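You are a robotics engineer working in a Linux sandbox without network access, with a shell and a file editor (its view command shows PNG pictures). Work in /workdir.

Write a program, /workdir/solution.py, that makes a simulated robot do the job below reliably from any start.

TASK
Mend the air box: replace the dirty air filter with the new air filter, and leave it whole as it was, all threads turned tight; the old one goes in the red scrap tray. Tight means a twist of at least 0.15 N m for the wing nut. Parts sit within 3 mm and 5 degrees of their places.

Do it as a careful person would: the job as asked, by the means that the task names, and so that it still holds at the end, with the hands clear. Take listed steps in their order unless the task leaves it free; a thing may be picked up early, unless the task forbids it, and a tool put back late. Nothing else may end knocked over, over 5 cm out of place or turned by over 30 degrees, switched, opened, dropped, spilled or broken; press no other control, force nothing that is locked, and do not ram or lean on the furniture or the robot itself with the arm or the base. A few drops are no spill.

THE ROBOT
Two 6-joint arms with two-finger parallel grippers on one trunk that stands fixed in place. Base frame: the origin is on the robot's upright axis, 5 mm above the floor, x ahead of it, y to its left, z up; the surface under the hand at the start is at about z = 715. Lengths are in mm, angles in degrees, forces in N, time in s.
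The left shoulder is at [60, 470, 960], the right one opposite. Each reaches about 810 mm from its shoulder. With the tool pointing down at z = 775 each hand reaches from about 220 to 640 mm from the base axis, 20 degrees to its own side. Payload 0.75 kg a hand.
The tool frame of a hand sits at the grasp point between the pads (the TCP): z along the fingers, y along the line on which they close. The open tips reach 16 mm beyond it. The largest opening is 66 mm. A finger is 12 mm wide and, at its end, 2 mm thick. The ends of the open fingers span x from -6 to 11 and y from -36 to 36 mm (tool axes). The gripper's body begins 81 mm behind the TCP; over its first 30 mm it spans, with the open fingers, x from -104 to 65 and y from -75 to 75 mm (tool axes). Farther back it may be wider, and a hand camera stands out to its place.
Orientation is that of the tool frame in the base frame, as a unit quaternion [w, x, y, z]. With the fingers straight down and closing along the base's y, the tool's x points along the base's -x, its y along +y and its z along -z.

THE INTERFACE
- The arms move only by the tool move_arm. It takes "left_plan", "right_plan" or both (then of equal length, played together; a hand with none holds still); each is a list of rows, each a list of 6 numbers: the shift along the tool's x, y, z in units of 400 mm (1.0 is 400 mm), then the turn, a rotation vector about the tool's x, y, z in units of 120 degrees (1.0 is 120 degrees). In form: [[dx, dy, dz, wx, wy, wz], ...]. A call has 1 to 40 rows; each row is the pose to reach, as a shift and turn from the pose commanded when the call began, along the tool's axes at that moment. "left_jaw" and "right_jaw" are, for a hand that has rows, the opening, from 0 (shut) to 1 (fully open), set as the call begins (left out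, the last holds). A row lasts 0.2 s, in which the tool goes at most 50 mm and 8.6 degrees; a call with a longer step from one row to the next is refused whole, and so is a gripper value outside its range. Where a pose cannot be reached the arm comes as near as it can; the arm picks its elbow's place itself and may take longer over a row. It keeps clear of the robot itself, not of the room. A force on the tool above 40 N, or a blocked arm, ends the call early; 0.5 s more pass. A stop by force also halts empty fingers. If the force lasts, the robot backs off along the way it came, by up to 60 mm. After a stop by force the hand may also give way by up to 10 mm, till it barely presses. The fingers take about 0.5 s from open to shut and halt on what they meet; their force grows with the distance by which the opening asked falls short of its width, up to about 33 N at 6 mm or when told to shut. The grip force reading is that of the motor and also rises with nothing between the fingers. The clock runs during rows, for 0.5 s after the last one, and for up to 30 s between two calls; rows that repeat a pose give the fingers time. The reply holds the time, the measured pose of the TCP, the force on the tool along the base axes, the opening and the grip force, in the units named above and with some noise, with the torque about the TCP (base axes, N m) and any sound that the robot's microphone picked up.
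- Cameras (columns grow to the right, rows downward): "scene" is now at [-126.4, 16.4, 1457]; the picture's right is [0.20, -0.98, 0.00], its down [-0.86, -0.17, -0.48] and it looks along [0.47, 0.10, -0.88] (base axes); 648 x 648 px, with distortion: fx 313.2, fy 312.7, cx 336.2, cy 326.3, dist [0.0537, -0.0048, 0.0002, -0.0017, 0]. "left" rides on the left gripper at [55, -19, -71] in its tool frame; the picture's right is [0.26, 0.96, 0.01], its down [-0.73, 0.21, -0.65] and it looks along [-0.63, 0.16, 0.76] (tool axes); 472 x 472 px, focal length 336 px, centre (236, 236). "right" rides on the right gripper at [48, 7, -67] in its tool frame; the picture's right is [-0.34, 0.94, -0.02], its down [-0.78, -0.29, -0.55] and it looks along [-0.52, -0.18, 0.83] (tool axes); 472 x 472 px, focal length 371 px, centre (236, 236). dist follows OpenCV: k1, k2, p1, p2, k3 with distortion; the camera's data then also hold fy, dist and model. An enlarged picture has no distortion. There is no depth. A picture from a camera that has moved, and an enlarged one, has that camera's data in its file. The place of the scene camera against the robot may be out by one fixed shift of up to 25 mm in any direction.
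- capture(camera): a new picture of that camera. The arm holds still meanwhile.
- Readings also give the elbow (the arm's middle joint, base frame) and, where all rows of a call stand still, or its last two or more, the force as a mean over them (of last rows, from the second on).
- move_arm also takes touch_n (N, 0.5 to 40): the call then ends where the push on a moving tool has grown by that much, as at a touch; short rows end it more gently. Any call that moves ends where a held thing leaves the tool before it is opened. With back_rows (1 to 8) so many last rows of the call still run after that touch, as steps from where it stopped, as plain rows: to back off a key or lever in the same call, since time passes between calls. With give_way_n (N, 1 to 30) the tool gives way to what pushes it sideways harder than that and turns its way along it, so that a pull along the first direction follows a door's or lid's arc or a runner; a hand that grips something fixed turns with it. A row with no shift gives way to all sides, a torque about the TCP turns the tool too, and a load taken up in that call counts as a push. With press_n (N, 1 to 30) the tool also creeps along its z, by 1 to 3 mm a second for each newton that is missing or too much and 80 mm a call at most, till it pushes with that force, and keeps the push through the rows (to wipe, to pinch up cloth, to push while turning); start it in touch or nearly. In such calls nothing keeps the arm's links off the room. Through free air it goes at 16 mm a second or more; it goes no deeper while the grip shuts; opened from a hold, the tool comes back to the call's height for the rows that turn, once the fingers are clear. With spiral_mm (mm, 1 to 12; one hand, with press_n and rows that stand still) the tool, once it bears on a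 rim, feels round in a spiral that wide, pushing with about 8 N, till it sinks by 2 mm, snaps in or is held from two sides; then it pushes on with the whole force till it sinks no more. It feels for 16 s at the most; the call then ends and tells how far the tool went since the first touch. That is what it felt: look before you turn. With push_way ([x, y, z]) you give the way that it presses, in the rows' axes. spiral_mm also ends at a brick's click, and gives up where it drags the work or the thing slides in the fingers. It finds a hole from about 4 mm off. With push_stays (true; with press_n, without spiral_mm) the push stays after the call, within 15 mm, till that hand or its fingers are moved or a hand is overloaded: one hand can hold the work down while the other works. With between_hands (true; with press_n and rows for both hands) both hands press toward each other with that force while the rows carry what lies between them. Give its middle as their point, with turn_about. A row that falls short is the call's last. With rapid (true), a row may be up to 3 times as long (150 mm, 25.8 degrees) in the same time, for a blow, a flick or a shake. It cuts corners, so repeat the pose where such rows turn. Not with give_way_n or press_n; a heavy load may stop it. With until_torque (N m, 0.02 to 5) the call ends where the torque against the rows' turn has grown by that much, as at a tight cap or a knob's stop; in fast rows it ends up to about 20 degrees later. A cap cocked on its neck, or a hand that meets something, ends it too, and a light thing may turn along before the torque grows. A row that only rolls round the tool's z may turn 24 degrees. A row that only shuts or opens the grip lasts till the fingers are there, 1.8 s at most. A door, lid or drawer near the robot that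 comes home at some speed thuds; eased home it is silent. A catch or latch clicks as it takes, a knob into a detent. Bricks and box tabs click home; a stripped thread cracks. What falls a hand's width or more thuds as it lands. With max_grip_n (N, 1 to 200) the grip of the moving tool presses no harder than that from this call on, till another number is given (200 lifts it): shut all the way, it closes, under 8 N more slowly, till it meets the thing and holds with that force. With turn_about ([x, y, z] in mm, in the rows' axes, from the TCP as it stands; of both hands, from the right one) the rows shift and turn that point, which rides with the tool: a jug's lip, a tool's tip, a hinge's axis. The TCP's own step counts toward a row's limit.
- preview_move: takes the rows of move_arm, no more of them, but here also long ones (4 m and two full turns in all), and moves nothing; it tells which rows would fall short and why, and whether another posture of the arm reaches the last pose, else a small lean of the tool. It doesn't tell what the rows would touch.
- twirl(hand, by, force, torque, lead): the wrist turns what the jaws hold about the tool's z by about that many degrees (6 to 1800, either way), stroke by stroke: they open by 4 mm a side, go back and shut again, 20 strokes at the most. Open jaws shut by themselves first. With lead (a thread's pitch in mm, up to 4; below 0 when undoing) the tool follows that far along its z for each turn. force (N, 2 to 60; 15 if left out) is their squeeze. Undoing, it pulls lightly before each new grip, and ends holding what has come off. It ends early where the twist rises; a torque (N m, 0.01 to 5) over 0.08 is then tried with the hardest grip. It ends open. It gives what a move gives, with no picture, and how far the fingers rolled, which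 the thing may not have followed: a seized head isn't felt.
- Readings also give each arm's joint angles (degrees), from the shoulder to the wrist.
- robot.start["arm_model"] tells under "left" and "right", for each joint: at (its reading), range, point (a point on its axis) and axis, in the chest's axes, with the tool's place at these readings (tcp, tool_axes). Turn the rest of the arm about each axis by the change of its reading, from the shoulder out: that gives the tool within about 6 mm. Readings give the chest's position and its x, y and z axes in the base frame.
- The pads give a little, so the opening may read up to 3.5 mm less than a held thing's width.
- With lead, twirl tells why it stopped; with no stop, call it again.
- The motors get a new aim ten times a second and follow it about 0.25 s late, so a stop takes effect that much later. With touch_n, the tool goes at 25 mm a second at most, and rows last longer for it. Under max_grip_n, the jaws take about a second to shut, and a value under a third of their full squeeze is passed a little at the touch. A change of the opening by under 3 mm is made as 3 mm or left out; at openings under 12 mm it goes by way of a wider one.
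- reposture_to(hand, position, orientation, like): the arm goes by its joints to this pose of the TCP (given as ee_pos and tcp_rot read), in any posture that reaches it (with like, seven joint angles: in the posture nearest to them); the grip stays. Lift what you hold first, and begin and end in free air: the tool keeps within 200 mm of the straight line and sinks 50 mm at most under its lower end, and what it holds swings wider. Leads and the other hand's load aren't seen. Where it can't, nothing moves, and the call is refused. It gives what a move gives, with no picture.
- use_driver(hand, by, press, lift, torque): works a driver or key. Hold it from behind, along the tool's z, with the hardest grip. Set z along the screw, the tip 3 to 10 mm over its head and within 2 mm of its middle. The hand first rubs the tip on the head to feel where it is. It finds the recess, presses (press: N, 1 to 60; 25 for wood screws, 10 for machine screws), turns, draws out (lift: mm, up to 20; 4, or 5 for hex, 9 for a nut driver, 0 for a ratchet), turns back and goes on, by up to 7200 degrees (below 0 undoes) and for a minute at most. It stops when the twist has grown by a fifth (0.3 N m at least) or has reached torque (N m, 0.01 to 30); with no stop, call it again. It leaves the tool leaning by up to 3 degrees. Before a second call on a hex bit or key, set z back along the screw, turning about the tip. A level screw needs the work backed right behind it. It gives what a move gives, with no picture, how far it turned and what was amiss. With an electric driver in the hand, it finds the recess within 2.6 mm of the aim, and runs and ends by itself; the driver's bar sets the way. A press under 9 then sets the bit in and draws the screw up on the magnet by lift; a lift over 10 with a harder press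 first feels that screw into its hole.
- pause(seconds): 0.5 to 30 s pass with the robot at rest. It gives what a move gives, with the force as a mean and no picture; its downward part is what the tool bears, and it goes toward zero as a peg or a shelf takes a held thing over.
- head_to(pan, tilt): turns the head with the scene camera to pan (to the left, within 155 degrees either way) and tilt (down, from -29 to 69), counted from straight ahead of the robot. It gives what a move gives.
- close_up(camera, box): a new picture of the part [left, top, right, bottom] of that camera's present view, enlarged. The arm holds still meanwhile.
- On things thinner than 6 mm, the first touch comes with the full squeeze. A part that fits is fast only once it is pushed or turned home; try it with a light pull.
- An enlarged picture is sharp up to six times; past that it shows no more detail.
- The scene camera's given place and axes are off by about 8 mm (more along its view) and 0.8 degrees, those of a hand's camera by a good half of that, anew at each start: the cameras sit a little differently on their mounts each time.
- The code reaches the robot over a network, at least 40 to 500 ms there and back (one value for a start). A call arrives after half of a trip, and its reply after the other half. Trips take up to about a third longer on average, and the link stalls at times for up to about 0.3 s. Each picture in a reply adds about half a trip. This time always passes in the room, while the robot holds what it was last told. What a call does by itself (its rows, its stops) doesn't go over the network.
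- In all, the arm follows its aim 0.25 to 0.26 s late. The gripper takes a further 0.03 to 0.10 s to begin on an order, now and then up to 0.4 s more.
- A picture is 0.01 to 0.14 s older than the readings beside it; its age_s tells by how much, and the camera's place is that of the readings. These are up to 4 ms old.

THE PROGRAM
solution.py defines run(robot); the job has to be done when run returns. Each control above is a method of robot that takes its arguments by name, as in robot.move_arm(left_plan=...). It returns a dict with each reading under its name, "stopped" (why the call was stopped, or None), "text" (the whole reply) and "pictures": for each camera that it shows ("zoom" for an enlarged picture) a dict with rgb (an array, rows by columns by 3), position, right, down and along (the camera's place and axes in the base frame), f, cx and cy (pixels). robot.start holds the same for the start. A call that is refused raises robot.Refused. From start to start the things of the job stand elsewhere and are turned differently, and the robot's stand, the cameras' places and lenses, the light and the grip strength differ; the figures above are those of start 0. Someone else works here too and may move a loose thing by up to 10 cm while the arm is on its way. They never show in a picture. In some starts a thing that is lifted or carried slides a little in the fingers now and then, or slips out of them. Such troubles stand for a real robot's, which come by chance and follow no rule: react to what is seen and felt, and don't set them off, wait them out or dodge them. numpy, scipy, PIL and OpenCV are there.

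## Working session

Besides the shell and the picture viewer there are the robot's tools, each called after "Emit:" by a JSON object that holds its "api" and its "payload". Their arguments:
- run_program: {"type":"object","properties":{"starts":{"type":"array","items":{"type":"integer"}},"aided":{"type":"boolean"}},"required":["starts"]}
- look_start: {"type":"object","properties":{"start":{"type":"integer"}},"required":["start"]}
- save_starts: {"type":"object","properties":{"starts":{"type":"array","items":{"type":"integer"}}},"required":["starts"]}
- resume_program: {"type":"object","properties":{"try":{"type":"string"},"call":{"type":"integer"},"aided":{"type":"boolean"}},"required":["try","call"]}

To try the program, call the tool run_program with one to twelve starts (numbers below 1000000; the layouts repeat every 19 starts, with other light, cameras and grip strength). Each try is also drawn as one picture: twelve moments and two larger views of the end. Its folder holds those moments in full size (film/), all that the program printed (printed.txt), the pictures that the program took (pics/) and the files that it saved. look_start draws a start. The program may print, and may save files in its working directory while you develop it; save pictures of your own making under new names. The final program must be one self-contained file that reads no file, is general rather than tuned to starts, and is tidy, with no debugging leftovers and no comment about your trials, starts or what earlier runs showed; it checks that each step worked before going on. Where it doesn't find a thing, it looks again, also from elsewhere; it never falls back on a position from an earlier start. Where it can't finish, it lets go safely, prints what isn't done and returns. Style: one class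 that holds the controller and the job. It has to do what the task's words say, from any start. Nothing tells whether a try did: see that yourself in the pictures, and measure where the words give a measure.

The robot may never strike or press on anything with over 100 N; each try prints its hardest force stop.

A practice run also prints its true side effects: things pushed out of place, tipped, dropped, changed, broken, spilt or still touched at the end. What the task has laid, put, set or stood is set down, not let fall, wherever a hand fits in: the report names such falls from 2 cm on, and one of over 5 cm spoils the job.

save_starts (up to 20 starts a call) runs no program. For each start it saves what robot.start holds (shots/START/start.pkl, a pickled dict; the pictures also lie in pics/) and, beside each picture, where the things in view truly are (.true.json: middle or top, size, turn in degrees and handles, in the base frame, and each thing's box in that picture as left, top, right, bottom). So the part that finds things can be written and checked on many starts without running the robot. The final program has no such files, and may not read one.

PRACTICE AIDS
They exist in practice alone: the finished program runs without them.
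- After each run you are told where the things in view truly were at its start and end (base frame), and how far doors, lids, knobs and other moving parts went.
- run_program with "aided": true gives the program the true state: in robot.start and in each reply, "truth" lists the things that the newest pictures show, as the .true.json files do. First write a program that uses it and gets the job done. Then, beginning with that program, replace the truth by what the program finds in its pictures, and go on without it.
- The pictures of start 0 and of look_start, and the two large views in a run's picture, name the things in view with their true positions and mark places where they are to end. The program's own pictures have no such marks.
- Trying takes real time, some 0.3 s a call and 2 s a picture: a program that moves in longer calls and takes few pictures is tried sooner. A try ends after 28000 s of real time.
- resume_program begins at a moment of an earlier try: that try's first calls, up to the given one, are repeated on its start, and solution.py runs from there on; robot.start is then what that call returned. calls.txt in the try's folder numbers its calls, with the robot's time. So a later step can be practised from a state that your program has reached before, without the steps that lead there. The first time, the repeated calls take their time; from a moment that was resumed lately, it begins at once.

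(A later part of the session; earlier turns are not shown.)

```bash
cd /workdir && ls runs | tail -5 && wc -l src/*.py && cat src/a_vision.py
```

```text
009_start3
010_start3
011_start3
012_start0
012_start15
  380 src/a_vision.py
  856 src/b_job.py
   72 src/c_debug.py
 1308 total
"""Replace the air filter of an air box with two soft arms.

Things are known by their shape: a model is a list of convex parts whose outlines are matched to
edges in the pictures. Poses are 4x4 matrices in the base frame, in mm; angles are in degrees.
"""
import itertools
from types import SimpleNamespace

import cv2
import numpy as np
from numpy.linalg import inv, norm
from scipy.spatial.transform import Rotation


# ---------------------------------------------------------------- geometry

def shift(x=0.0, y=0.0, z=0.0):
    pose = np.eye(4)
    pose[:3, 3] = x, y, z
    return pose


def turn(x=0.0, y=0.0, z=0.0):
    """The turn by a rotation vector."""
    pose = np.eye(4)
    pose[:3, :3] = cv2.Rodrigues(np.radians([x, y, z]))[0]
    return pose


def frame(position, axes):
    pose = shift(*position)
    pose[:3, :3] = Rotation.from_matrix(np.asarray(axes)[:3, :3]).as_matrix()
    return pose


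def apply(pose, points):
    return np.asarray(points, float) @ pose[:3, :3].T + pose[:3, 3]


def turn_of(pose):
    return Rotation.from_matrix(pose[:3, :3]).as_rotvec(degrees=True)


def yaw_of(pose):
    return np.degrees(np.arctan2(pose[1, 0], pose[0, 0]))


def tilt_of(pose):
    return np.degrees(np.arccos(np.clip(pose[2, 2], -1, 1)))


def level(pose):
    return shift(*pose[:3, 3]) @ turn(z=yaw_of(pose))


def nudged(pose, change, pivot=None):
    """The pose shifted by change[:3] and turned by change[3:] about a pivot, all in base axes."""
    pivot = pose[:3, 3] if pivot is None else pivot
    return shift(*(pivot + change[:3])) @ turn(*change[3:]) @ shift(*-pivot) @ pose


def blend(first, second, part):
    return nudged(first, part * np.r_[second[:3, 3] - first[:3, 3], turn_of(second @ inv(first))])


def apart(first, second):
    """The level distance between two poses."""
    return norm(first[:2, 3] - second[:2, 3])


def wrap(angle, period=360):
    return (angle + period / 2) % period - period / 2


# ---------------------------------------------------------------- shapes

LIGHT, DARK, BLUE, YELLOW, RED, CONTRAST = range(6)


def prism(half_length, half_width, radius, bottom, top, x=0.0):
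    """Corner points of an upright prism over a rounded rectangle."""
    angles = np.radians((np.arange(4)[:, None] * 90 + np.linspace(0.01, 89.99, 7)).ravel())
    rays = np.c_[np.cos(angles), np.sin(angles)]
    ring = np.sign(rays) * [half_length - radius, half_width - radius] + radius * rays + [x, 0]
    return np.array([[*point, z] for z in (bottom, top) for point in ring])


def wing(side):
    profile = ((5.9, 1.0), (11.1, 3.1), (15.4, 10.8), (14.5, 16.9), (9.2, 16.9), (5.3, 8.1))
    return np.array([[side * x, y, z] for x, z in profile for y in (-1.4, 1.4)])


def fingers(opening):
    """Both fingers in the tool frame: their ends have outlines, the rest only hides."""
    def piece(side, *cuts):
        return np.array([[x, side * (opening / 2 + y), z] for z, xs, ys in cuts for x in xs for y in ys])

    tip, neck = (16, (0.3, 10), (0, 1.5)), (-8, (-7.6, 15.3), (1.9, 11.3))
    collar, root = (-7, (-9, 17), (0, 13)), (-60, (-30, 20), (0, 55))
    return [part for side in (1, -1)
            for part in ((piece(side, tip, neck), DARK, 0), (piece(side, collar, root), None, 1))]


def placed(model, pose, cue=True):
    """The model moved to a pose; without cue it only hides what lies behind it."""
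    return [(apply(pose, points), look if cue else None, layer) for points, look, layer in model]


# A part is (corner points, how it stands out from what is behind it, layer).
# It hides the outlines of the other parts up to its own layer.
BASE = [(prism(109.7, 59.5, 1, 0, 10), BLUE, 0), (prism(82, 43, 12.5, 10, 40), None, 1)]
INSIDE = [(prism(78.8, 39.6, 9, 40, 40), DARK, 1.5), (prism(14.5, 14.5, 14.5, 14, 14), DARK, 2)]
FILTER = [(prism(46.6, 23.9, 23.9, 0, 5), RED, 3), (prism(43, 21, 21, 5, 50), None, 3),
          (prism(46.6, 23.9, 23.9, 50.2, 55.2), RED, 4)]
COVER = [(prism(82, 43, 12.5, 0, 40), None, 5), (prism(82, 42.8, 12.5, 40, 40), CONTRAST, 6),
         (prism(14.9, 14.9, 14.9, 40, 66), DARK, 10), (prism(11.3, 11.3, 11.3, 66, 66), DARK, 11)]
HOLES = [(prism(4.1, 4.1, 4.1, 40, 40, x), DARK, 7) for x in (-64, 64)]
STUD = [(np.vstack([prism(3, 3, 3, 3, 10), prism(2, 2, 2, 11, 11)]), CONTRAST, 8),
        (prism(3.5, 3.5, 3.5, 1, 2.5), None, 8)]
NUT = [(prism(6.8, 6.8, 6.8, 0.2, 8.4), YELLOW, 9), (wing(1), YELLOW, 9), (wing(-1), YELLOW, 9)]
TRAY = [(prism(80, 60, 10, 0, 35), RED, 0)]


# ---------------------------------------------------------------- vision

def picture(data):
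    """A camera's picture with one plane for each way in which a part can stand out."""
    colours = cv2.split(cv2.GaussianBlur(np.float32(data["rgb"]), (0, 0), 1.0))
    red, green, blue = colours
    total = red + green + blue + 30
    light, glare = np.log(total), np.clip((np.minimum(red, green) - 225) / 25, 0, 1)
    planes = [light, -light, 3 * (blue - red) / total, 2 * (red + green - 2 * blue) / total + 0.5 * glare,
              3 * (red - green) / total, light]
    axes = np.transpose([data["right"], data["down"], data["along"]])
    return SimpleNamespace(colours=colours, planes=planes, pose=frame(data["position"], axes), focal=data["f"],
                           centre=np.array([data["cx"], data["cy"]]) - 0.5, clear=np.ones_like(light))


def project(pic, points):
    seen = apply(inv(pic.pose), points)
    return seen[..., :2] / np.maximum(seen[..., 2:], 1.0) * pic.focal + pic.centre


def sample(plane, pixels):
    """Values of a plane at pixels of any shape; zero outside of the picture."""
    flat = np.float32(pixels).reshape(-1, 2)
    rows = np.resize(flat, (len(flat) // 1024 + 1, 1024, 2))
    return cv2.remap(plane, rows, None, cv2.INTER_LINEAR).ravel()[:len(flat)].reshape(pixels.shape[:-1])


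def hide(pic, model, pose):
    """Leave out of all matching what lies behind this model."""
    for points, _, _ in model:
        corners = np.int32(np.clip(project(pic, apply(pose, points)), -20000, 20000))
        cv2.fillConvexPoly(pic.clear, cv2.convexHull(corners), 0)


def outline(model, eye, spacing):
    """Points on the visible outlines of a model, the outlines' directions there, and their cues."""
    facing = Rotation.align_vectors([[0, 0, 1]], [-eye / norm(eye)])[0].as_matrix()

    def flatten(points):
        rays = (points - eye) @ facing.T
        return np.float32(rays[:, :2] / np.maximum(rays[:, 2:], 1.0) * norm(eye))

    rings = [points[cv2.convexHull(flatten(points), returnPoints=False).ravel()] for points, _, _ in model]
    flats = [flatten(ring) for ring in rings]
    found = []
    for ring, flat, (_, cue, layer) in zip(rings, flats, model):
        if cue is None:
            continue
        lengths = norm(np.roll(flat, -1, 0) - flat, axis=1)
        ends = np.cumsum(lengths)
        number = int((ends[-1] + 40) / spacing)
        marks = (np.arange(number) + 0.5) / number * ends[-1]
        side = np.searchsorted(ends, marks)
        ways = (np.roll(ring, -1, 0) - ring)[side]
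        points = ring[side] + ways * (1 - (ends[side] - marks) / lengths[side])[:, None]
        covers = [other for other, part in zip(flats, model) if other is not flat and part[2] >= layer]
        keep = np.array([all(cv2.pointPolygonTest(other, spot.tolist(), True) < -0.7 for other in covers)
                         for spot in flatten(points)])
        found.append((points[keep], (ways / norm(ways, axis=1)[:, None])[keep], np.full(keep.sum(), cue)))
    return [np.concatenate(column) for column in zip(*found)]


def traced(pic, model, pose, spacing=3):
    """The outline at a pose: its points, their pixels, the outward normals there and the cues."""
    points, ways, cues = outline(model, apply(inv(pose), pic.pose[:3, 3]), spacing)
    pixels = project(pic, apply(pose, points))
    along = project(pic, apply(pose, points + 0.1 * ways)) - pixels
    normals = along[:, ::-1] * [1, -1] / (norm(along, axis=1)[:, None] + 1e-9)
    return points, pixels, normals, cues


def steps(pic, cues, inside, outside):
    """How much more the inside pixels show each cue than the outside ones; cues go by the first axis."""
    result = np.zeros(inside.shape[:-1], np.float32)
    for cue in np.unique(cues):
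        step = sample(pic.planes[cue], inside[cues == cue]) - sample(pic.planes[cue], outside[cues == cue])
        result[cues == cue] = abs(step) if cue == CONTRAST else step
    return result


def nearest_edges(pic, model, pose, reach):
    """For each outline point in view: the best edge within reach, with its normal and weight."""
    points, pixels, normals, cues = traced(pic, model, pose)
    seen = sample(pic.clear, pixels - 4 * normals) * sample(pic.clear, pixels + 4 * normals) > 0.99
    points, pixels, normals, cues = points[seen], pixels[seen], normals[seen], cues[seen]
    if not seen.any():
        return points, pixels, normals, cues
    offsets = np.arange(-reach - 1, reach + 2)
    across = normals[:, None, None]
    spots = pixels[:, None, None] + across * offsets[:, None, None] + across[..., ::-1] * [[-1, 1], [0, 0], [1, -1]]
    slope = norm([(sample(plane, spots - across) - sample(plane, spots + across)).mean(2) for plane in pic.colours],
                 axis=0)
    inside, outside = spots[:, 1:-1] - 3 * across, spots[:, 1:-1] + 3 * across
    middle = slope[:, 1:-1]
    strength = np.tanh(steps(pic, cues, inside, outside).mean(2) / 0.2) * np.clip((middle - 2) / 6, 0, 1)
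    strength *= (middle >= slope[:, :-2]) & (middle > slope[:, 2:])
    strength *= (sample(pic.clear, inside) * sample(pic.clear, outside)).min(2) > 0.99
    best = (strength * middle ** 0.2 * np.exp(-0.5 * (offsets[1:-1] / reach) ** 2)).argmax(1)
    rows = np.arange(len(best))
    before, peak, after = (slope[rows, best + k] for k in range(3))
    offset = offsets[best + 1] + np.clip(0.5 * (before - after) / np.minimum(before - 2 * peak + after, -1e-6), -1, 1)
    return points, pixels + normals * offset[:, None], normals, np.clip(2.5 * strength[rows, best] - 0.25, 0, 1)


def fit(pic, model, guess, doubt, reaches=(8, 5, 3, 3)):
    """Refine a pose; doubt is the guess's error in x, y, z and about them.

    Returns the pose and the share of the outline in view that lies on an edge.
    """
    change, prior = np.zeros(6), np.diag(np.array(doubt, float) ** -2)
    for reach in reaches:
        points, edges, normals, weights = nearest_edges(pic, model, nudged(guess, change), reach)
        if len(points) < 6:
            return guess, 0.0

        def misses(trial):
            return ((project(pic, apply(nudged(guess, trial), points)) - edges) * normals).sum(1)

        for round_ in range(4):
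            miss = misses(change)
            slopes = np.array([misses(change + 1e-3 * unit) - miss for unit in np.eye(6)]) / 1e-3
            spread = max(reach / (2 + round_), 1.0)
            trust = weights / (1 + (miss / spread) ** 2) ** 2 / spread ** 2
            change -= np.linalg.solve(slopes * trust @ slopes.T + prior, slopes @ (trust * miss) + prior @ change)
    expected = max(len(points) + 2, len(traced(pic, model, guess)[0]) / 4)
    return nudged(guess, change), ((abs(misses(change)) < 1.8) * weights).sum() / expected


def search(pic, model, guesses, span, step, keep=4):
    """The most likely few poses among the guesses shifted level by up to span."""
    line = np.arange(-(span // step), span // step + 1) * step
    shifts = np.array([[x, y, 0.0] for x in line for y in line])
    ranked = []
    for guess in guesses:
        points, _, normals, cues = traced(pic, model, guess, 4 + 1.5 * step)
        points = apply(guess, points)
        pixels = project(pic, points[:, None] + shifts)
        gap = np.maximum(0.8 * step * pic.focal / norm(points - pic.pose[:3, 3], axis=1), 1.5)
        inside, outside = (pixels + sign * (normals * gap[:, None])[:, None] for sign in (-1, 1))
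        seen = sample(pic.clear, inside) * sample(pic.clear, outside) > 0.99
        merit = np.tanh(steps(pic, cues, inside, outside) / 0.4) * np.where(cues == CONTRAST, 0.5, 1)[:, None]
        scores = (merit * seen).sum(0) / (seen.sum(0) + 0.2 * len(points))
        ranked += [(scores[k], shift(*shifts[k]) @ guess) for k in np.argsort(-scores)[:6 * keep]]
    chosen = []
    for _, pose in sorted(ranked, key=lambda entry: -entry[0]):
        if all(norm((pose - other)[:3, 3]) > 2.5 * step or norm(turn_of(pose @ inv(other))) > 25 for other in chosen):
            chosen.append(pose)
            if len(chosen) == keep:
                break
    return chosen


def match(pic, model, guesses, span, step, doubt):
    """The best fitting pose near the guesses, and its quality."""
    scale = pic.focal / norm(guesses[0][:3, 3] - pic.pose[:3, 3])
    reaches = [reach for reach in (20, 12) if reach < 3 * step * scale] + [8, 5, 3, 3]
    starts = guesses[:1] + search(pic, model, guesses, span, step)
    return max((fit(pic, model, start, doubt, reaches) for start in starts), key=lambda result: result[1])


def turned(pose, most, step):
    """The pose itself and its turns about the upright, by up to most either way."""
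    return [nudged(pose, np.r_[0, 0, 0, 0, 0, yaw]) for yaw in sorted(np.arange(-most, most + 1, step), key=abs)]


# ---------------------------------------------------------------- arm kinematics

DOWN = turn(y=180)
JOINTS = [0, 1, 3, 4, 5, 6]  # the third of the seven readings is no joint
TOOL_LENGTH = 199.7          # from the wrist to the TCP
EASY_REACH, FULL_REACH = 590, 599  # from the shoulder to the wrist
ROLL_LIMIT = 170


def forward(arm, angles):
    """The tool's pose at these joint angles, and its Jacobian."""
    chain, axes, pivots = arm.chest, [], []
    for joint, angle in zip(JOINTS, angles):
        axis, pivot = np.array(arm.model["axis"][joint]), np.array(arm.model["point"][joint])
        axes.append(chain[:3, :3] @ axis)
        pivots.append(apply(chain, pivot))
        chain = chain @ shift(*pivot) @ turn(*(axis / norm(axis) * (angle - arm.model["at"][joint]))) @ shift(*-pivot)
    pose = chain @ arm.tip
    return pose, np.radians(np.c_[np.cross(axes, pose[:3, 3] - pivots), TOOL_LENGTH * np.array(axes)].T)


def backward(arm, pose, angles):
    """The joint angles for a pose, next to the given ones."""
    for _ in range(30):
        reached, jacobian = forward(arm, angles)
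        miss = np.r_[(pose - reached)[:3, 3], TOOL_LENGTH * np.radians(turn_of(pose @ inv(reached)))]
        if norm(miss) < 0.01:
            break
        change = np.linalg.solve(jacobian.T @ jacobian + 1e-3 * np.eye(6), jacobian.T @ miss)
        angles = angles + change * min(1, 10 / abs(change).max())
    return angles


def lag(arm, angles, ways):
    """Where weight and friction leave each joint against its aim, after moving down (-1) or up (1)."""
    upper, fore = np.sin(np.radians([angles[1] + 11.3, angles[1] + angles[2]])) - [0, 1]
    falling = arm.bias[0] + [-0.13, -1.59 - 1.67 * upper - 0.72 * fore, -0.8, -0.15, -0.24, -0.17]
    rising = arm.bias[1] + [0.13, 0.07 - 0.41 * upper - 0.12 * fore, 0.03, 0.16, 0.28, 0.13]
    return (falling + rising + ways * (rising - falling)) / 2


def lean_of(pose):
    """The smallest turn that takes the upright to the pose's z."""
    axis = np.cross([0, 0, 1], pose[:3, 2])
    return axis / (norm(axis) + 1e-12) * tilt_of(pose)


def stance(arm, pose):
    """A tool pose as the wrist's place from the shoulder, its bearing, the lean and the roll against the bearing."""
    wrist = apply(pose, [0, 0, -TOOL_LENGTH]) - arm.shoulder
    bearing, lean = np.degrees(np.arctan2(wrist[1], wrist[0])), lean_of(pose @ DOWN)
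    return wrist, bearing, lean, wrap(yaw_of(turn(*-lean) @ pose @ DOWN) - bearing)


def within_reach(arm, pose, pivot=None):
    """The pose, leaned toward the shoulder about a pivot as far as the arm needs."""
    for _ in range(240):
        wrist = stance(arm, pose)[0]
        if norm(wrist) <= FULL_REACH:
            break
        pose = nudged(pose, np.r_[0, 0, 0, wrist[1], -wrist[0], 0] * 0.25 / norm(wrist[:2]), pivot)
    return pose


def path(arm, start, goal, pace):
    """Poses on which the wrist goes straight and rolls the way that avoids its limit."""
    (wrist, bearing, lean, roll), (wrist_end, bearing_end, lean_end, roll_end) = stance(arm, start), stance(arm, goal)
    swing = wrap(bearing_end - bearing) + np.clip(roll_end, -ROLL_LIMIT - 3, ROLL_LIMIT + 3) - roll
    count = int(max(norm((goal - start)[:3, 3]) / pace, abs(swing) / 7, norm(lean_end - lean) / 3)) + 1
    return [shift(*(arm.shoulder + wrist + part * (wrist_end - wrist))) @ turn(*(lean + part * (lean_end - lean)))
            @ turn(z=bearing + roll + part * swing) @ DOWN @ shift(z=TOOL_LENGTH)
            for part in np.arange(1, count + 1) / count]


# ---------------------------------------------------------------- the table from above

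CELL = 5
GRID = np.dstack(np.meshgrid(np.arange(0, 850, CELL), np.arange(-750, 750, CELL)))


def cells(points):
    return (np.asarray(points)[..., :2] - GRID[0, 0]) / CELL


def footprint(points):
    patch = np.zeros(GRID.shape[:2], np.uint8)
    return cv2.fillConvexPoly(patch, cv2.convexHull(np.int32(cells(points).round())), 1) > 0


def grown(chart, margin):
    size = 2 * round(margin / CELL) + 1
    return cv2.dilate(np.float32(chart), cv2.getStructuringElement(cv2.MORPH_ELLIPSE, (size, size)))
```

```bash
cd /workdir && sed -n 1,480p src/b_job.py
```

```text
# ---------------------------------------------------------------- the job

GOOD_FIT = 0.55
IMPOSSIBLE = 5000     # cost of a pose that the arm cannot take
PAD_CENTRE = 4.5      # the pads lie this far along the tool's x from the roll axis
THREAD = 6            # turns, and mm, from a nut's first bite to its seat
TIGHT = 0.33          # N m as read; covers the wrist's friction on top of the twist asked for
DECK_EDGE, DECK_TOP = 185, 835  # the robot's own deck
HAND = np.array([[x, y, z] for z, xs, ys in ((16, (5,), (-30, 30)), (-20, (-12, 18), (-45, 45)), (-55, (70,), (-25, 25)),
                                             (-81, (-104, -50, 0, 65), (-75, -25, 25, 75))) for x in xs for y in ys])


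def thing(name, model, room, **traits):
    """What is known of a thing.

    room: half sizes of the table that it takes up, with the fingers. seat: its pose in the box.
    catch: how far over the seat it stops if it misses. grip: the pads' pose on it. width, gap: the
    opening on and around it. where: "box", "table", "tray", "hand", or None if it has to be sought.
    """
    return SimpleNamespace(name=name, model=model, room=prism(*room, 10, 0, 0), pose=None, spot=None, **traits)


class AirBoxRepair:
    def __init__(self, robot):
        self.robot = robot
        self.state = dict(robot.start)
        self.arms = [self.new_arm(name) for name in ("left", "right")]
        self.held = self.hold = None  # the thing in the hand and its pose in the tool frame
        self.scene_shift = np.eye(4)  # from what the scene camera sees to what the hands see
        self.overview = self.table = self.tall = None
        self.box = thing("air box", BASE, (115, 65), where="table", grip=shift(z=100), width=30, gap=66)
        self.tray = thing("scrap tray", TRAY, (85, 65), where="table")
        self.cover = thing("cover", COVER + HOLES, (90, 51), where="box", seat=shift(z=40), catch=14,
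                           grip=shift(z=60), width=30, gap=60, leans=[0])
        self.old, self.new = self.filters = [
            thing(name, FILTER, (55, 42), where=where, seat=shift(z=14), catch=6,
                  grip=shift(z=48), width=47, gap=66, leans=[0, -7, 7, -14, 14])
            for name, where in (("dirty filter", "box"), ("new filter", "table"))]
        self.nuts = [thing(name, NUT, (40, 20), where="box", seat=shift(x, 0, 80 + THREAD), catch=5,
                           grip=shift(z=20.5) @ turn(z=90), width=30, gap=44, leans=[0])
                     for name, x in (("first wing nut", 64), ("second wing nut", -64))]
        self.parts = [*self.filters, self.cover, *self.nuts]
        self.things = [self.box, self.tray, *self.parts]

    # ------------------------------------------------------------ moving an arm

    def new_arm(self, name):
        """skew: the tool's true turn against its readings. mount: the camera's shift against its data."""
        model = self.state["arm_model"][name]
        chest = shift(*self.state["chest position"])
        shoulder = apply(chest, model["point"][1])
        return SimpleNamespace(name=name, model=model, chest=chest, shoulder=shoulder,
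                               tip=frame(model["tcp"], np.transpose(model["tool_axes"])),
                               rest=shift(*(shoulder + [190, 30 * np.sign(shoulder[1]), 90])) @ DOWN,
                               command=None, bias=np.zeros((2, 6)), skew=np.eye(4), mount=np.eye(4), out=False)

    def call(self, control, **arguments):
        reply = getattr(self.robot, control)(**arguments)
        self.state.update(reply)
        return reply

    def reading(self, key):
        return self.state[f"{self.arm.name}_{key}"]

    def read_pose(self):
        return frame(self.reading("ee_pos"), Rotation.from_quat(np.roll(self.reading("tcp_rot"), -1)).as_matrix())

    def joints(self):
        return backward(self.arm, self.read_pose(), np.array(self.reading("joint angles"))[JOINTS])

    def tool(self):
        """Where the tool truly is."""
        return frame(self.reading("ee_pos"), self.arm.skew @ self.read_pose())

    def as_read(self, pose):
        return frame(pose[:3, 3], self.arm.skew.T @ pose)

    def reachable(self, pose, pivot=None):
        pose = within_reach(self.arm, self.as_read(pose), pivot)
        return frame(pose[:3, 3], self.arm.skew @ pose)

    def play(self, rows, **options):
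        """Run rows given in mm and degrees, and notice if the held thing gets lost."""
        arm = self.arm
        options[f"{arm.name}_plan"] = (np.array(rows) / [400, 400, 400, 120, 120, 120]).tolist()
        stopped = self.call("move_arm", **options)["stopped"]
        arm.command = self.read_pose() if stopped else arm.command @ shift(*rows[-1][:3]) @ turn(*rows[-1][3:])
        if self.held and (self.reading("opening") < 2 or "left the tool" in (stopped or "")):
            lost, self.held = self.held, None
            lost.pose, lost.where = self.tool() @ self.hold, None
            raise LookupError(f"the {lost.name} slipped out of the fingers")
        return stopped

    def command(self, poses):
        """Send the arm's aim through these poses."""
        aims = [self.arm.command]
        for pose in poses:
            step = inv(aims[-1]) @ pose
            count = int(max(norm(step[:3, 3]) / 48, norm(turn_of(step)) / 8)) + 1
            aims += [blend(aims[-1], pose, part) for part in np.arange(1, count + 1) / count]
        for first in range(1, len(aims), 22):
            rows = inv(self.arm.command) @ np.array(aims[first:first + 22])
            stopped = self.play([np.r_[row[:3, 3], turn_of(row)] for row in rows])
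            if stopped:
                raise LookupError(f"the arm was stopped: {stopped}")

    def move(self, goal, pace=30, learn=False):
        """Move the tool, aiming each joint ahead by its lag. In free air it can learn from the miss."""
        arm, course = self.arm, [self.joints()]
        for pose in path(arm, self.read_pose(), within_reach(arm, self.as_read(goal)), pace):
            course.append(backward(arm, pose, course[-1]))
        slack = [0.02, 0.025, 0.04, 0.06, 0.06, 0.1]
        ways = np.sign(course[-1] - course[0]) * (abs(course[-1] - course[0]) > slack)
        last, aims = course[0], []
        for angles in course[1:]:
            moving = abs(angles - last) > slack
            ways, last = np.where(moving, np.sign(angles - last), ways), np.where(moving, angles, last)
            if not aims:
                aims.append(course[0] + lag(arm, angles, ways))
            aims.append(angles + lag(arm, angles, ways))
        self.command([forward(arm, angles)[0] for angles in aims + aims[-1:]])
        if learn:
            arm.bias += np.clip(course[-1] - self.joints(), -0.6, 0.6) * np.where([ways < 0, ways > 0], 0.45, 0.2)

    def settle(self, goal, tolerance=1.0, pace=10):
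        goal = self.reachable(goal)
        for _ in range(8):
            miss = inv(goal) @ self.tool()
            if norm(miss[:3, 3] * [1, 1, 0.6]) < tolerance and norm(turn_of(miss)) < tolerance:
                return
            self.move(goal, pace, learn=True)

    def lower(self, goal, press=0):
        """Sink in short stages till press beyond the goal or a touch; returns the height left."""
        height = (self.tool() - goal)[2, 3]
        for aim in np.linspace(height, -press, int(abs(height + press) / 9) + 2)[1:]:
            self.move(shift(z=aim) @ goal, 2.5)
            height = (self.tool() - goal)[2, 3]
            if height - aim > 4:
                break
        return height

    def travel(self, goal, pace=30):
        """Go up, across and down, no higher than it takes to clear what lies on the way."""
        start, goal = self.tool(), self.reachable(goal)
        load = placed(self.held.model, self.hold) if self.held else []
        points = np.vstack([HAND[:2]] + [part[0] for part in load])
        poses = [start] + path(self.arm, start, goal, 50)
        sweep = grown(footprint(np.vstack([apply(pose, points) for pose in poses])), 15) > 0
        hang = max(pose[2, 3] - apply(pose, points)[:, 2].min() for pose in poses)
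        height = self.heights()[sweep].max() + hang + 15
        if start[2, 3] < height - 4:
            self.move(shift(z=height - start[2, 3]) @ start, pace / 3)
        self.move(shift(z=max(height - goal[2, 3], 0)) @ goal, pace)

    def ease(self):
        """Aim where the tool is, so that the arm pushes no way."""
        angles = self.joints()
        self.command([forward(self.arm, angles + lag(self.arm, angles, 0))[0]])

    def spin(self, angle, pace=23, **options):
        """Roll the wrist alone; positive is anticlockwise from above."""
        count = int(np.ceil(abs(angle) / pace)) or 1
        return self.play([[0, 0, 0, 0, 0, -angle * k / count] for k in range(1, count + 1)], **options)

    def jaws(self, opening):
        self.play([[0.0] * 6], **{f"{self.arm.name}_jaw": opening / 66})

    def roll(self, pose):
        return stance(self.arm, self.as_read(pose))[3]

    def porch(self):
        """A high pose between the arm's rest and the work."""
        way = self.box.pose[:2, 3] - self.arm.shoulder[:2]
        return shift(*(self.arm.shoulder + [*(380 * way / norm(way)), 70])) @ DOWN

    def stow(self):
        """Take the arm to its rest, out of the scene camera's view and of the other arm's way."""
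        arm = self.arm
        if arm.out:
            self.travel(self.porch(), 40)
        if arm.out or arm.command is None:
            self.call("reposture_to", hand=arm.name, position=arm.rest[:3, 3].tolist(), orientation=[0, 0, 1, 0])
            arm.command, arm.out = arm.rest, False

    def use(self, arm):
        if arm is not self.arm:
            self.stow()
            self.arm = arm
        if not arm.out:
            arm.out = True
            self.move(self.porch(), 40)

    # ------------------------------------------------------------ looking

    def scene_picture(self, pose=None, span=150):
        """An enlargement around a pose, or the whole view."""
        size = self.robot.start["pictures"]["scene"]["rgb"].shape[0]
        middle, half = np.full(2, size / 2), size / 2
        if pose is not None:
            half = np.clip(span * self.overview.focal / norm((pose - self.overview.pose)[:3, 3]), size / 12, half)
            middle = np.clip(project(self.overview, pose[:3, 3] + [0, 0, 30]), half, size - half)
        reply = self.call("close_up", camera="scene", box=[int(edge) for edge in (*(middle - half), *(middle + half))])
        pic = picture(reply["pictures"]["zoom"])
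        pic.pose = self.scene_shift @ pic.pose
        return pic

    def hand_picture(self, mask=True):
        pic = picture(self.call("capture", camera=self.arm.name)["pictures"][self.arm.name])
        pic.pose = self.tool() @ self.arm.mount @ inv(self.read_pose()) @ pic.pose
        if mask:
            hide(pic, fingers(self.reading("opening")), self.tool())
        return pic

    def model_of(self, item):
        if item is not self.box:
            return item.model
        model = BASE + INSIDE
        for part in (*self.filters, self.cover):
            model += placed(part.model, part.seat) if part.where == "box" else []
        for nut in self.nuts:
            model += placed(NUT[:1] if nut.where == "box" else STUD, nut.seat @ shift(z=-THREAD))
        return model

    def note(self, item, pose):
        """Keep a thing's pose; what is on the box goes with the box."""
        item.pose = pose
        for part in self.parts:
            if item is self.box and part.where == "box":
                part.pose = pose @ part.seat

    def sight(self, item, span=8, spin=6, tilt=2.0, pic=None):
        """Find a thing near its known pose with the hand's camera.

        The things stand level, so a small tilt in the picture is the hand's own.
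        """
        pic = pic or self.hand_picture()
        step = min(1.5 + span / 12, 2.5 if item.model is NUT else 6)
        pose, quality = match(pic, self.model_of(item), turned(item.pose, spin, 15 if item.model is NUT else 6),
                              span, step, [6, 6, 3 + span / 8, tilt, tilt, 6])
        if quality < GOOD_FIT:
            return False
        if tilt >= 1 and tilt_of(pose) < (10 if item is self.box else 3.5):
            change = np.r_[0, 0, 0, -lean_of(pose)]
            pose, pic.pose = (nudged(seen, change, self.tool()[:3, 3]) for seen in (pose, pic.pose))
            self.arm.skew = nudged(self.arm.skew, change)
        self.note(item, pose)
        return True

    def expect(self, item, span=8, spin=6, tilt=2.0):
        """Sight a thing, further afield if it has been moved."""
        pic = self.hand_picture()
        for other in self.parts:
            if other is not item and other.model is item.model and other.where:
                hide(pic, [(prism(*(other.model[-1][0].max(0)[:2] + 8), 5, 0, other.grip[2, 3]), None, 0)], other.pose)
        if not (self.sight(item, span, spin, tilt, pic) or self.sight(item, 120, 90, tilt, pic)):
            item.where = None
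            raise LookupError(f"the {item.name} is not where it was")
        return pic

    def sight_hold(self):
        """See how the held thing sits in the fingers."""
        pic, guess = self.hand_picture(), self.tool() @ self.hold
        pose, quality = match(pic, self.held.model, turned(guess, 4, 4), 5, 1.5, [3, 3, 3, 3, 3, 4])
        if quality < 0.75:
            slides = [self.tool() @ shift(z=sink) @ turn(y=tip) @ self.hold
                      for sink in (0, 4, 8, 12) for tip in range(-24, 25, 6)]
            pose, quality = max((pose, quality), match(pic, self.held.model, slides, 12, 2, [4, 4, 4, 6, 6, 6]),
                                key=lambda result: result[1])
        if quality >= GOOD_FIT:
            self.hold = inv(self.tool()) @ pose
        return pic

    def view_box(self, heading=None, span=15, spin=6):
        """Look at the whole box from over one of its ends."""
        headings = [self.box.pose @ turn(z=yaw) for yaw in (0, 180)] if heading is None else [heading]
        views = [self.reachable(each @ shift(z=190) @ DOWN @ shift(x=35), each[:3, 3]) for each in headings]
        self.travel(min(views, key=lambda view: abs(self.roll(view))))
        return self.expect(self.box, span, spin)

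    def spot_by_scene(self, item, pic, guesses, span, step):
        """Search a scene picture for a thing, and check the likely places in enlargements."""
        model, best = self.model_of(item), (None, GOOD_FIT)
        for guess in search(pic, model, guesses, span, step):
            found = match(self.scene_picture(guess), model, turned(guess, 12, 6), 25, min(step, 3), [8, 8, 12, 0.1, 0.1, 8])
            best = max(best, found, key=lambda result: result[1])
            if best[1] > 0.72:
                break
        if best[0] is not None:
            self.note(item, best[0])
        return best[0] is not None

    def survey(self):
        """With the arms aside, find the things and the free table."""
        for self.arm in self.arms:
            self.stow()
        table_z = self.arm.shoulder[2] - 240
        guesses = [shift(470, y, table_z) @ turn(z=yaw) for y in (-270, 270) for yaw in range(0, 180, 10)]
        wanted = (self.box, self.new, self.tray)
        for pan, tilt in ((0, 55), (25, 48), (-25, 48)):
            self.call("head_to", pan=pan, tilt=tilt)
            self.overview = self.scene_picture()
            missing = [item.name for item in wanted if not self.spot_by_scene(item, self.overview, guesses, 270, 8)]
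            if not missing:
                break
        else:
            raise RuntimeError(f"cannot find the {' and the '.join(missing)}")
        for item in wanted:
            self.note(item, level(item.pose))
        self.chart_table()
        seen = self.box.pose
        for arm in sorted(self.arms, key=lambda each: -norm(each.shoulder - seen[:3, 3])):
            self.calibrate(arm, yaw_of(seen))
        self.scene_shift = shift(*(self.box.pose - seen)[:3, 3])
        for item in (self.new, self.tray, self.overview):
            item.pose = self.scene_shift @ item.pose
        self.chart_table()

    def calibrate(self, arm, box_yaw):
        """Place the hand's camera by the fingertips in its picture, and level and align the hand by the box."""
        self.use(arm)
        self.jaws(66)
        best = (np.eye(4), 0.0)
        bearing = stance(arm, self.box.pose @ DOWN)[1]
        for roll in (0, 70, -70, 140):
            view = shift(*self.box.pose[:3, 3]) @ turn(z=bearing + roll) @ shift(z=175) @ DOWN @ shift(x=50)
            self.travel(self.reachable(view, self.box.pose[:3, 3]))
            pose, quality = match(self.hand_picture(mask=False), fingers(self.reading("opening")),
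                                  [self.tool() @ shift(z=depth) for depth in range(-14, 15, 2)], 15, 1,
                                  [5, 5, 5, 0.005, 0.005, 0.005])
            best = max(best, (inv(pose) @ self.tool(), quality), key=lambda result: result[1])
            if quality > 0.85:
                break
        arm.mount = shift(*best[0][:3, 3])
        self.view_box(span=50, spin=12)
        change = np.r_[0, 0, 0, 0, 0, wrap(box_yaw - yaw_of(self.box.pose))]
        arm.skew = nudged(arm.skew, change)
        self.note(self.box, nudged(self.box.pose, change, self.tool()[:3, 3]))

    def find(self, item):
        """Seek a thing that has been dropped or moved."""
        self.stow()
        floor = shift(*item.pose[:2, 3], self.box.pose[2, 3]) @ turn(z=yaw_of(item.pose))
        step = 2.5 if item.model is NUT else 6
        for span in (130, 300):
            if self.spot_by_scene(item, self.scene_picture(floor, span + 60), turned(floor, 90, 10), span, step):
                item.where = "table"
                return
        raise RuntimeError(f"cannot find the {item.name}")

    # ------------------------------------------------------------ planning

    def chart_table(self):
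        """Chart the bare table: the smooth area around the box, and what the box hides or shades of it."""
        pic = self.overview
        pixels = project(pic, np.dstack([GRID, np.full(GRID.shape[:2], self.box.pose[2, 3])]))

        def behind(item):
            screen = SimpleNamespace(**{**vars(pic), "clear": np.ones_like(pic.clear)})
            hide(screen, self.model_of(item), item.pose)
            hidden = sample(1 - screen.clear, pixels) > 0.5
            return grown(hidden, 20) + grown(footprint(apply(item.pose, item.room)), 50) > 0

        shades = cv2.GaussianBlur(np.dstack([sample(pic.planes[cue], pixels) for cue in (LIGHT, RED, BLUE)]), (0, 0), 0.8)
        smooth = cv2.morphologyEx(shades, cv2.MORPH_GRADIENT, np.ones((3, 3))).max(2) < 0.13
        smooth &= GRID[..., 0] > DECK_EDGE + 70  # the deck hides what is nearer
        near_box = behind(self.box)
        labels = cv2.connectedComponents(np.uint8(smooth), connectivity=4)[1]
        ring = smooth & ~near_box & (grown(near_box, 60) > 0)
        bare = labels == np.bincount(labels[ring]).argmax()
        self.table = bare | near_box & footprint(np.vstack([GRID[bare], apply(self.box.pose, self.box.room)[:, :2]]))
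        unknown = ~(self.table | behind(self.tray) | behind(self.new)) & (np.cumsum(bare, 1) > 0)
        self.tall = grown(grown(~unknown, 30) == 0, 30) > 0

    def heights(self, planning=False):
        """A chart of how high things reach; for planning, with large strange things and with things yet to be parked."""
        table_z = self.box.pose[2, 3]
        chart = np.where(self.table, table_z, table_z + 45)
        chart[GRID[..., 0] <= DECK_EDGE] = DECK_TOP
        if planning:
            chart[self.tall] = table_z + 180
        for item in self.things:
            poses = [item.pose] * (item.where in ("box", "table", "tray"))
            for pose in poses + [item.spot] * (planning and item is self.cover and item.spot is not None):
                for points, _, _ in placed(self.model_of(item), pose):
                    chart = np.maximum(chart, footprint(points) * points[:, 2].max())
        return np.float32(chart)

    def grasps(self, item):
        """The tool poses on a thing, in its own frame."""
        ahead = 1.0 if item.model is NUT else PAD_CENTRE
        return [item.grip @ turn(z=flip) @ DOWN @ turn(y=lean) @ shift(x=-ahead) for lean in item.leans for flip in (0, 180)]

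    @staticmethod
    def strain(arm, tools, heights, may_lean=False):
        """What each tool pose costs in stretch, roll, lean and nearness to other things."""
        axes = arm.skew[:3, :3].T @ tools[:, :3, :3]
        wrists = tools[:, :3, 3] - TOOL_LENGTH * axes[:, :, 2] - arm.shoulder
        excess = norm(wrists + [0, 0, 20], axis=1) - EASY_REACH
        rolls = abs(wrap(np.degrees(np.arctan2(-axes[:, 1, 0], -axes[:, 0, 0]) - np.arctan2(wrists[:, 1], wrists[:, 0]))))
        points = HAND @ tools[:, :3, :3].transpose(0, 2, 1) + tools[:, None, :3, 3]
        crowding = np.clip(sample(heights, cells(points[:, 6:])) + 10 - points[:, 6:, 2], 0, 25).sum(1)
        leans = np.degrees(np.arccos(np.clip(-tools[:, 2, 2], -1, 1)))
        return (0.5 * np.maximum(excess + 50, 0) + 10 * np.maximum(excess, 0) + 0.05 * rolls + 4 * leans + 3 * crowding
                + IMPOSSIBLE * ((excess > (110 if may_lean else 0)) | (excess < -380) | (rolls > ROLL_LIMIT - 10)))

    def free_spots(self, item, near, arms):
        """Poses on the bare table with room for a thing and about within these arms' reach, and their costs."""
        free = self.table.copy()
        for other in self.things:
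            reserved = other.spot is not None and not (other.model is item.model is FILTER)
            for pose in ([other.pose] * (other.where == "table") + [other.spot] * reserved) * (other is not item):
                free &= ~footprint(apply(pose, other.room))
        clearance = cv2.distanceTransform(np.uint8(free), cv2.DIST_L2, 3) * CELL
        places = GRID[::2, ::2]
        stretch = np.max([norm(places - arm.shoulder[:2], axis=2) for arm in arms], axis=0)
        found = []
        for yaw in range(0, 180, 15):
            corners = np.int32(np.round(apply(turn(z=yaw), item.room)[:, :2] / CELL) + 24)
            shape = cv2.fillConvexPoly(np.zeros((49, 49), np.uint8), cv2.convexHull(corners), 1)
            margin = cv2.erode(clearance, shape)[::2, ::2]
            cost = (0.2 * norm(places - near[:2, 3], axis=2) + 2 * np.maximum(30 - margin, 0)
                    + 0.3 * np.maximum(stretch - 540, 0))
            usable = (margin > 0) & (stretch < EASY_REACH + 3.5 * max(item.leans))
            found += [(price, *place, yaw) for price, place in zip(cost[usable], places[usable])]
        found = sorted(found)[:1500]
        poses = [shift(x, y, self.box.pose[2, 3]) @ turn(z=yaw + flip) for _, x, y, yaw in found for flip in (0, 180)]
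        return np.reshape(poses, (-1, 4, 4)), np.repeat([entry[0] for entry in found], 2)

    def route(self, item, where):
        """The arm, grasp and goal that take a thing to a place, or to the table for another grasp to go on from.

        Returns these and the kind of place of that goal.
        """
        heights = grown(self.heights(planning=True), 15)
        options = list(itertools.product(self.arms, self.grasps(item)))

        def costs(choices, poses, may_lean=False):
            return np.array([self.strain(arm, np.array(poses) @ grasp, heights, may_lean) for arm, grasp in choices])

        if item is self.held:
            source, starts, taking = self.tool() @ self.hold, [(self.arm, inv(self.hold))], np.zeros((1, 1))
        else:
            source, starts, taking = item.pose, options, costs(options, [item.pose], item.where != "box")

        def cheapest(poses, extra, kind):
            swings = np.degrees(np.arccos(np.clip(np.array(poses)[:, :3, 0] @ source[:3, 0], -1, 1)))
            total = taking + costs(starts, poses, kind == "tray") + 0.1 * swings + extra
            if total.size and total.min() < IMPOSSIBLE:
                start, goal = np.unravel_index(total.argmin(), total.shape)
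                return total.min(), (*starts[start], poses[goal], kind)
            return IMPOSSIBLE, None

        first_arm = starts[taking.argmin()][0]
        if where == "table":
            plan = cheapest(*self.free_spots(item, source, [first_arm]), "table")[1]
        else:
            if where == "tray":
                inside = [(x, y, yaw) for x in (-15, 0, 15) for y in (-15, 0, 15) for yaw in range(0, 360, 15)
                          if abs(y) + 24 + 23 * abs(np.sin(np.radians(yaw))) < 48]
                goals = [self.tray.pose @ shift(x, y, 4) @ turn(z=yaw) for x, y, yaw in inside]
                extra = [abs(x) + 2 * abs(y) + 50 * abs(np.sin(np.radians(yaw))) for x, y, yaw in inside]
            else:
                period = {id(FILTER): 180, id(NUT): 15}.get(id(item.model), 360)
                goals, extra = [self.box.pose @ item.seat @ turn(z=yaw) for yaw in range(0, 360, period)], 0
            plan = cheapest(goals, extra, where)[1]
            if plan is None:
                giving = costs(options, goals, where == "tray").min(1, keepdims=True)
                spots, extra = self.free_spots(item, goals[0], [first_arm, options[giving.argmin()][0]])
                plan = cheapest(spots, extra + (giving + costs(options, spots)).min(0), "table")[1]
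        if plan is None:
            raise RuntimeError(f"no way to take the {item.name} to the {where}")
        return plan

    def reserve_spots(self):
        """Set table room aside for all that has to be put down; tells whether the job can be done so."""
        for part in self.parts:
```

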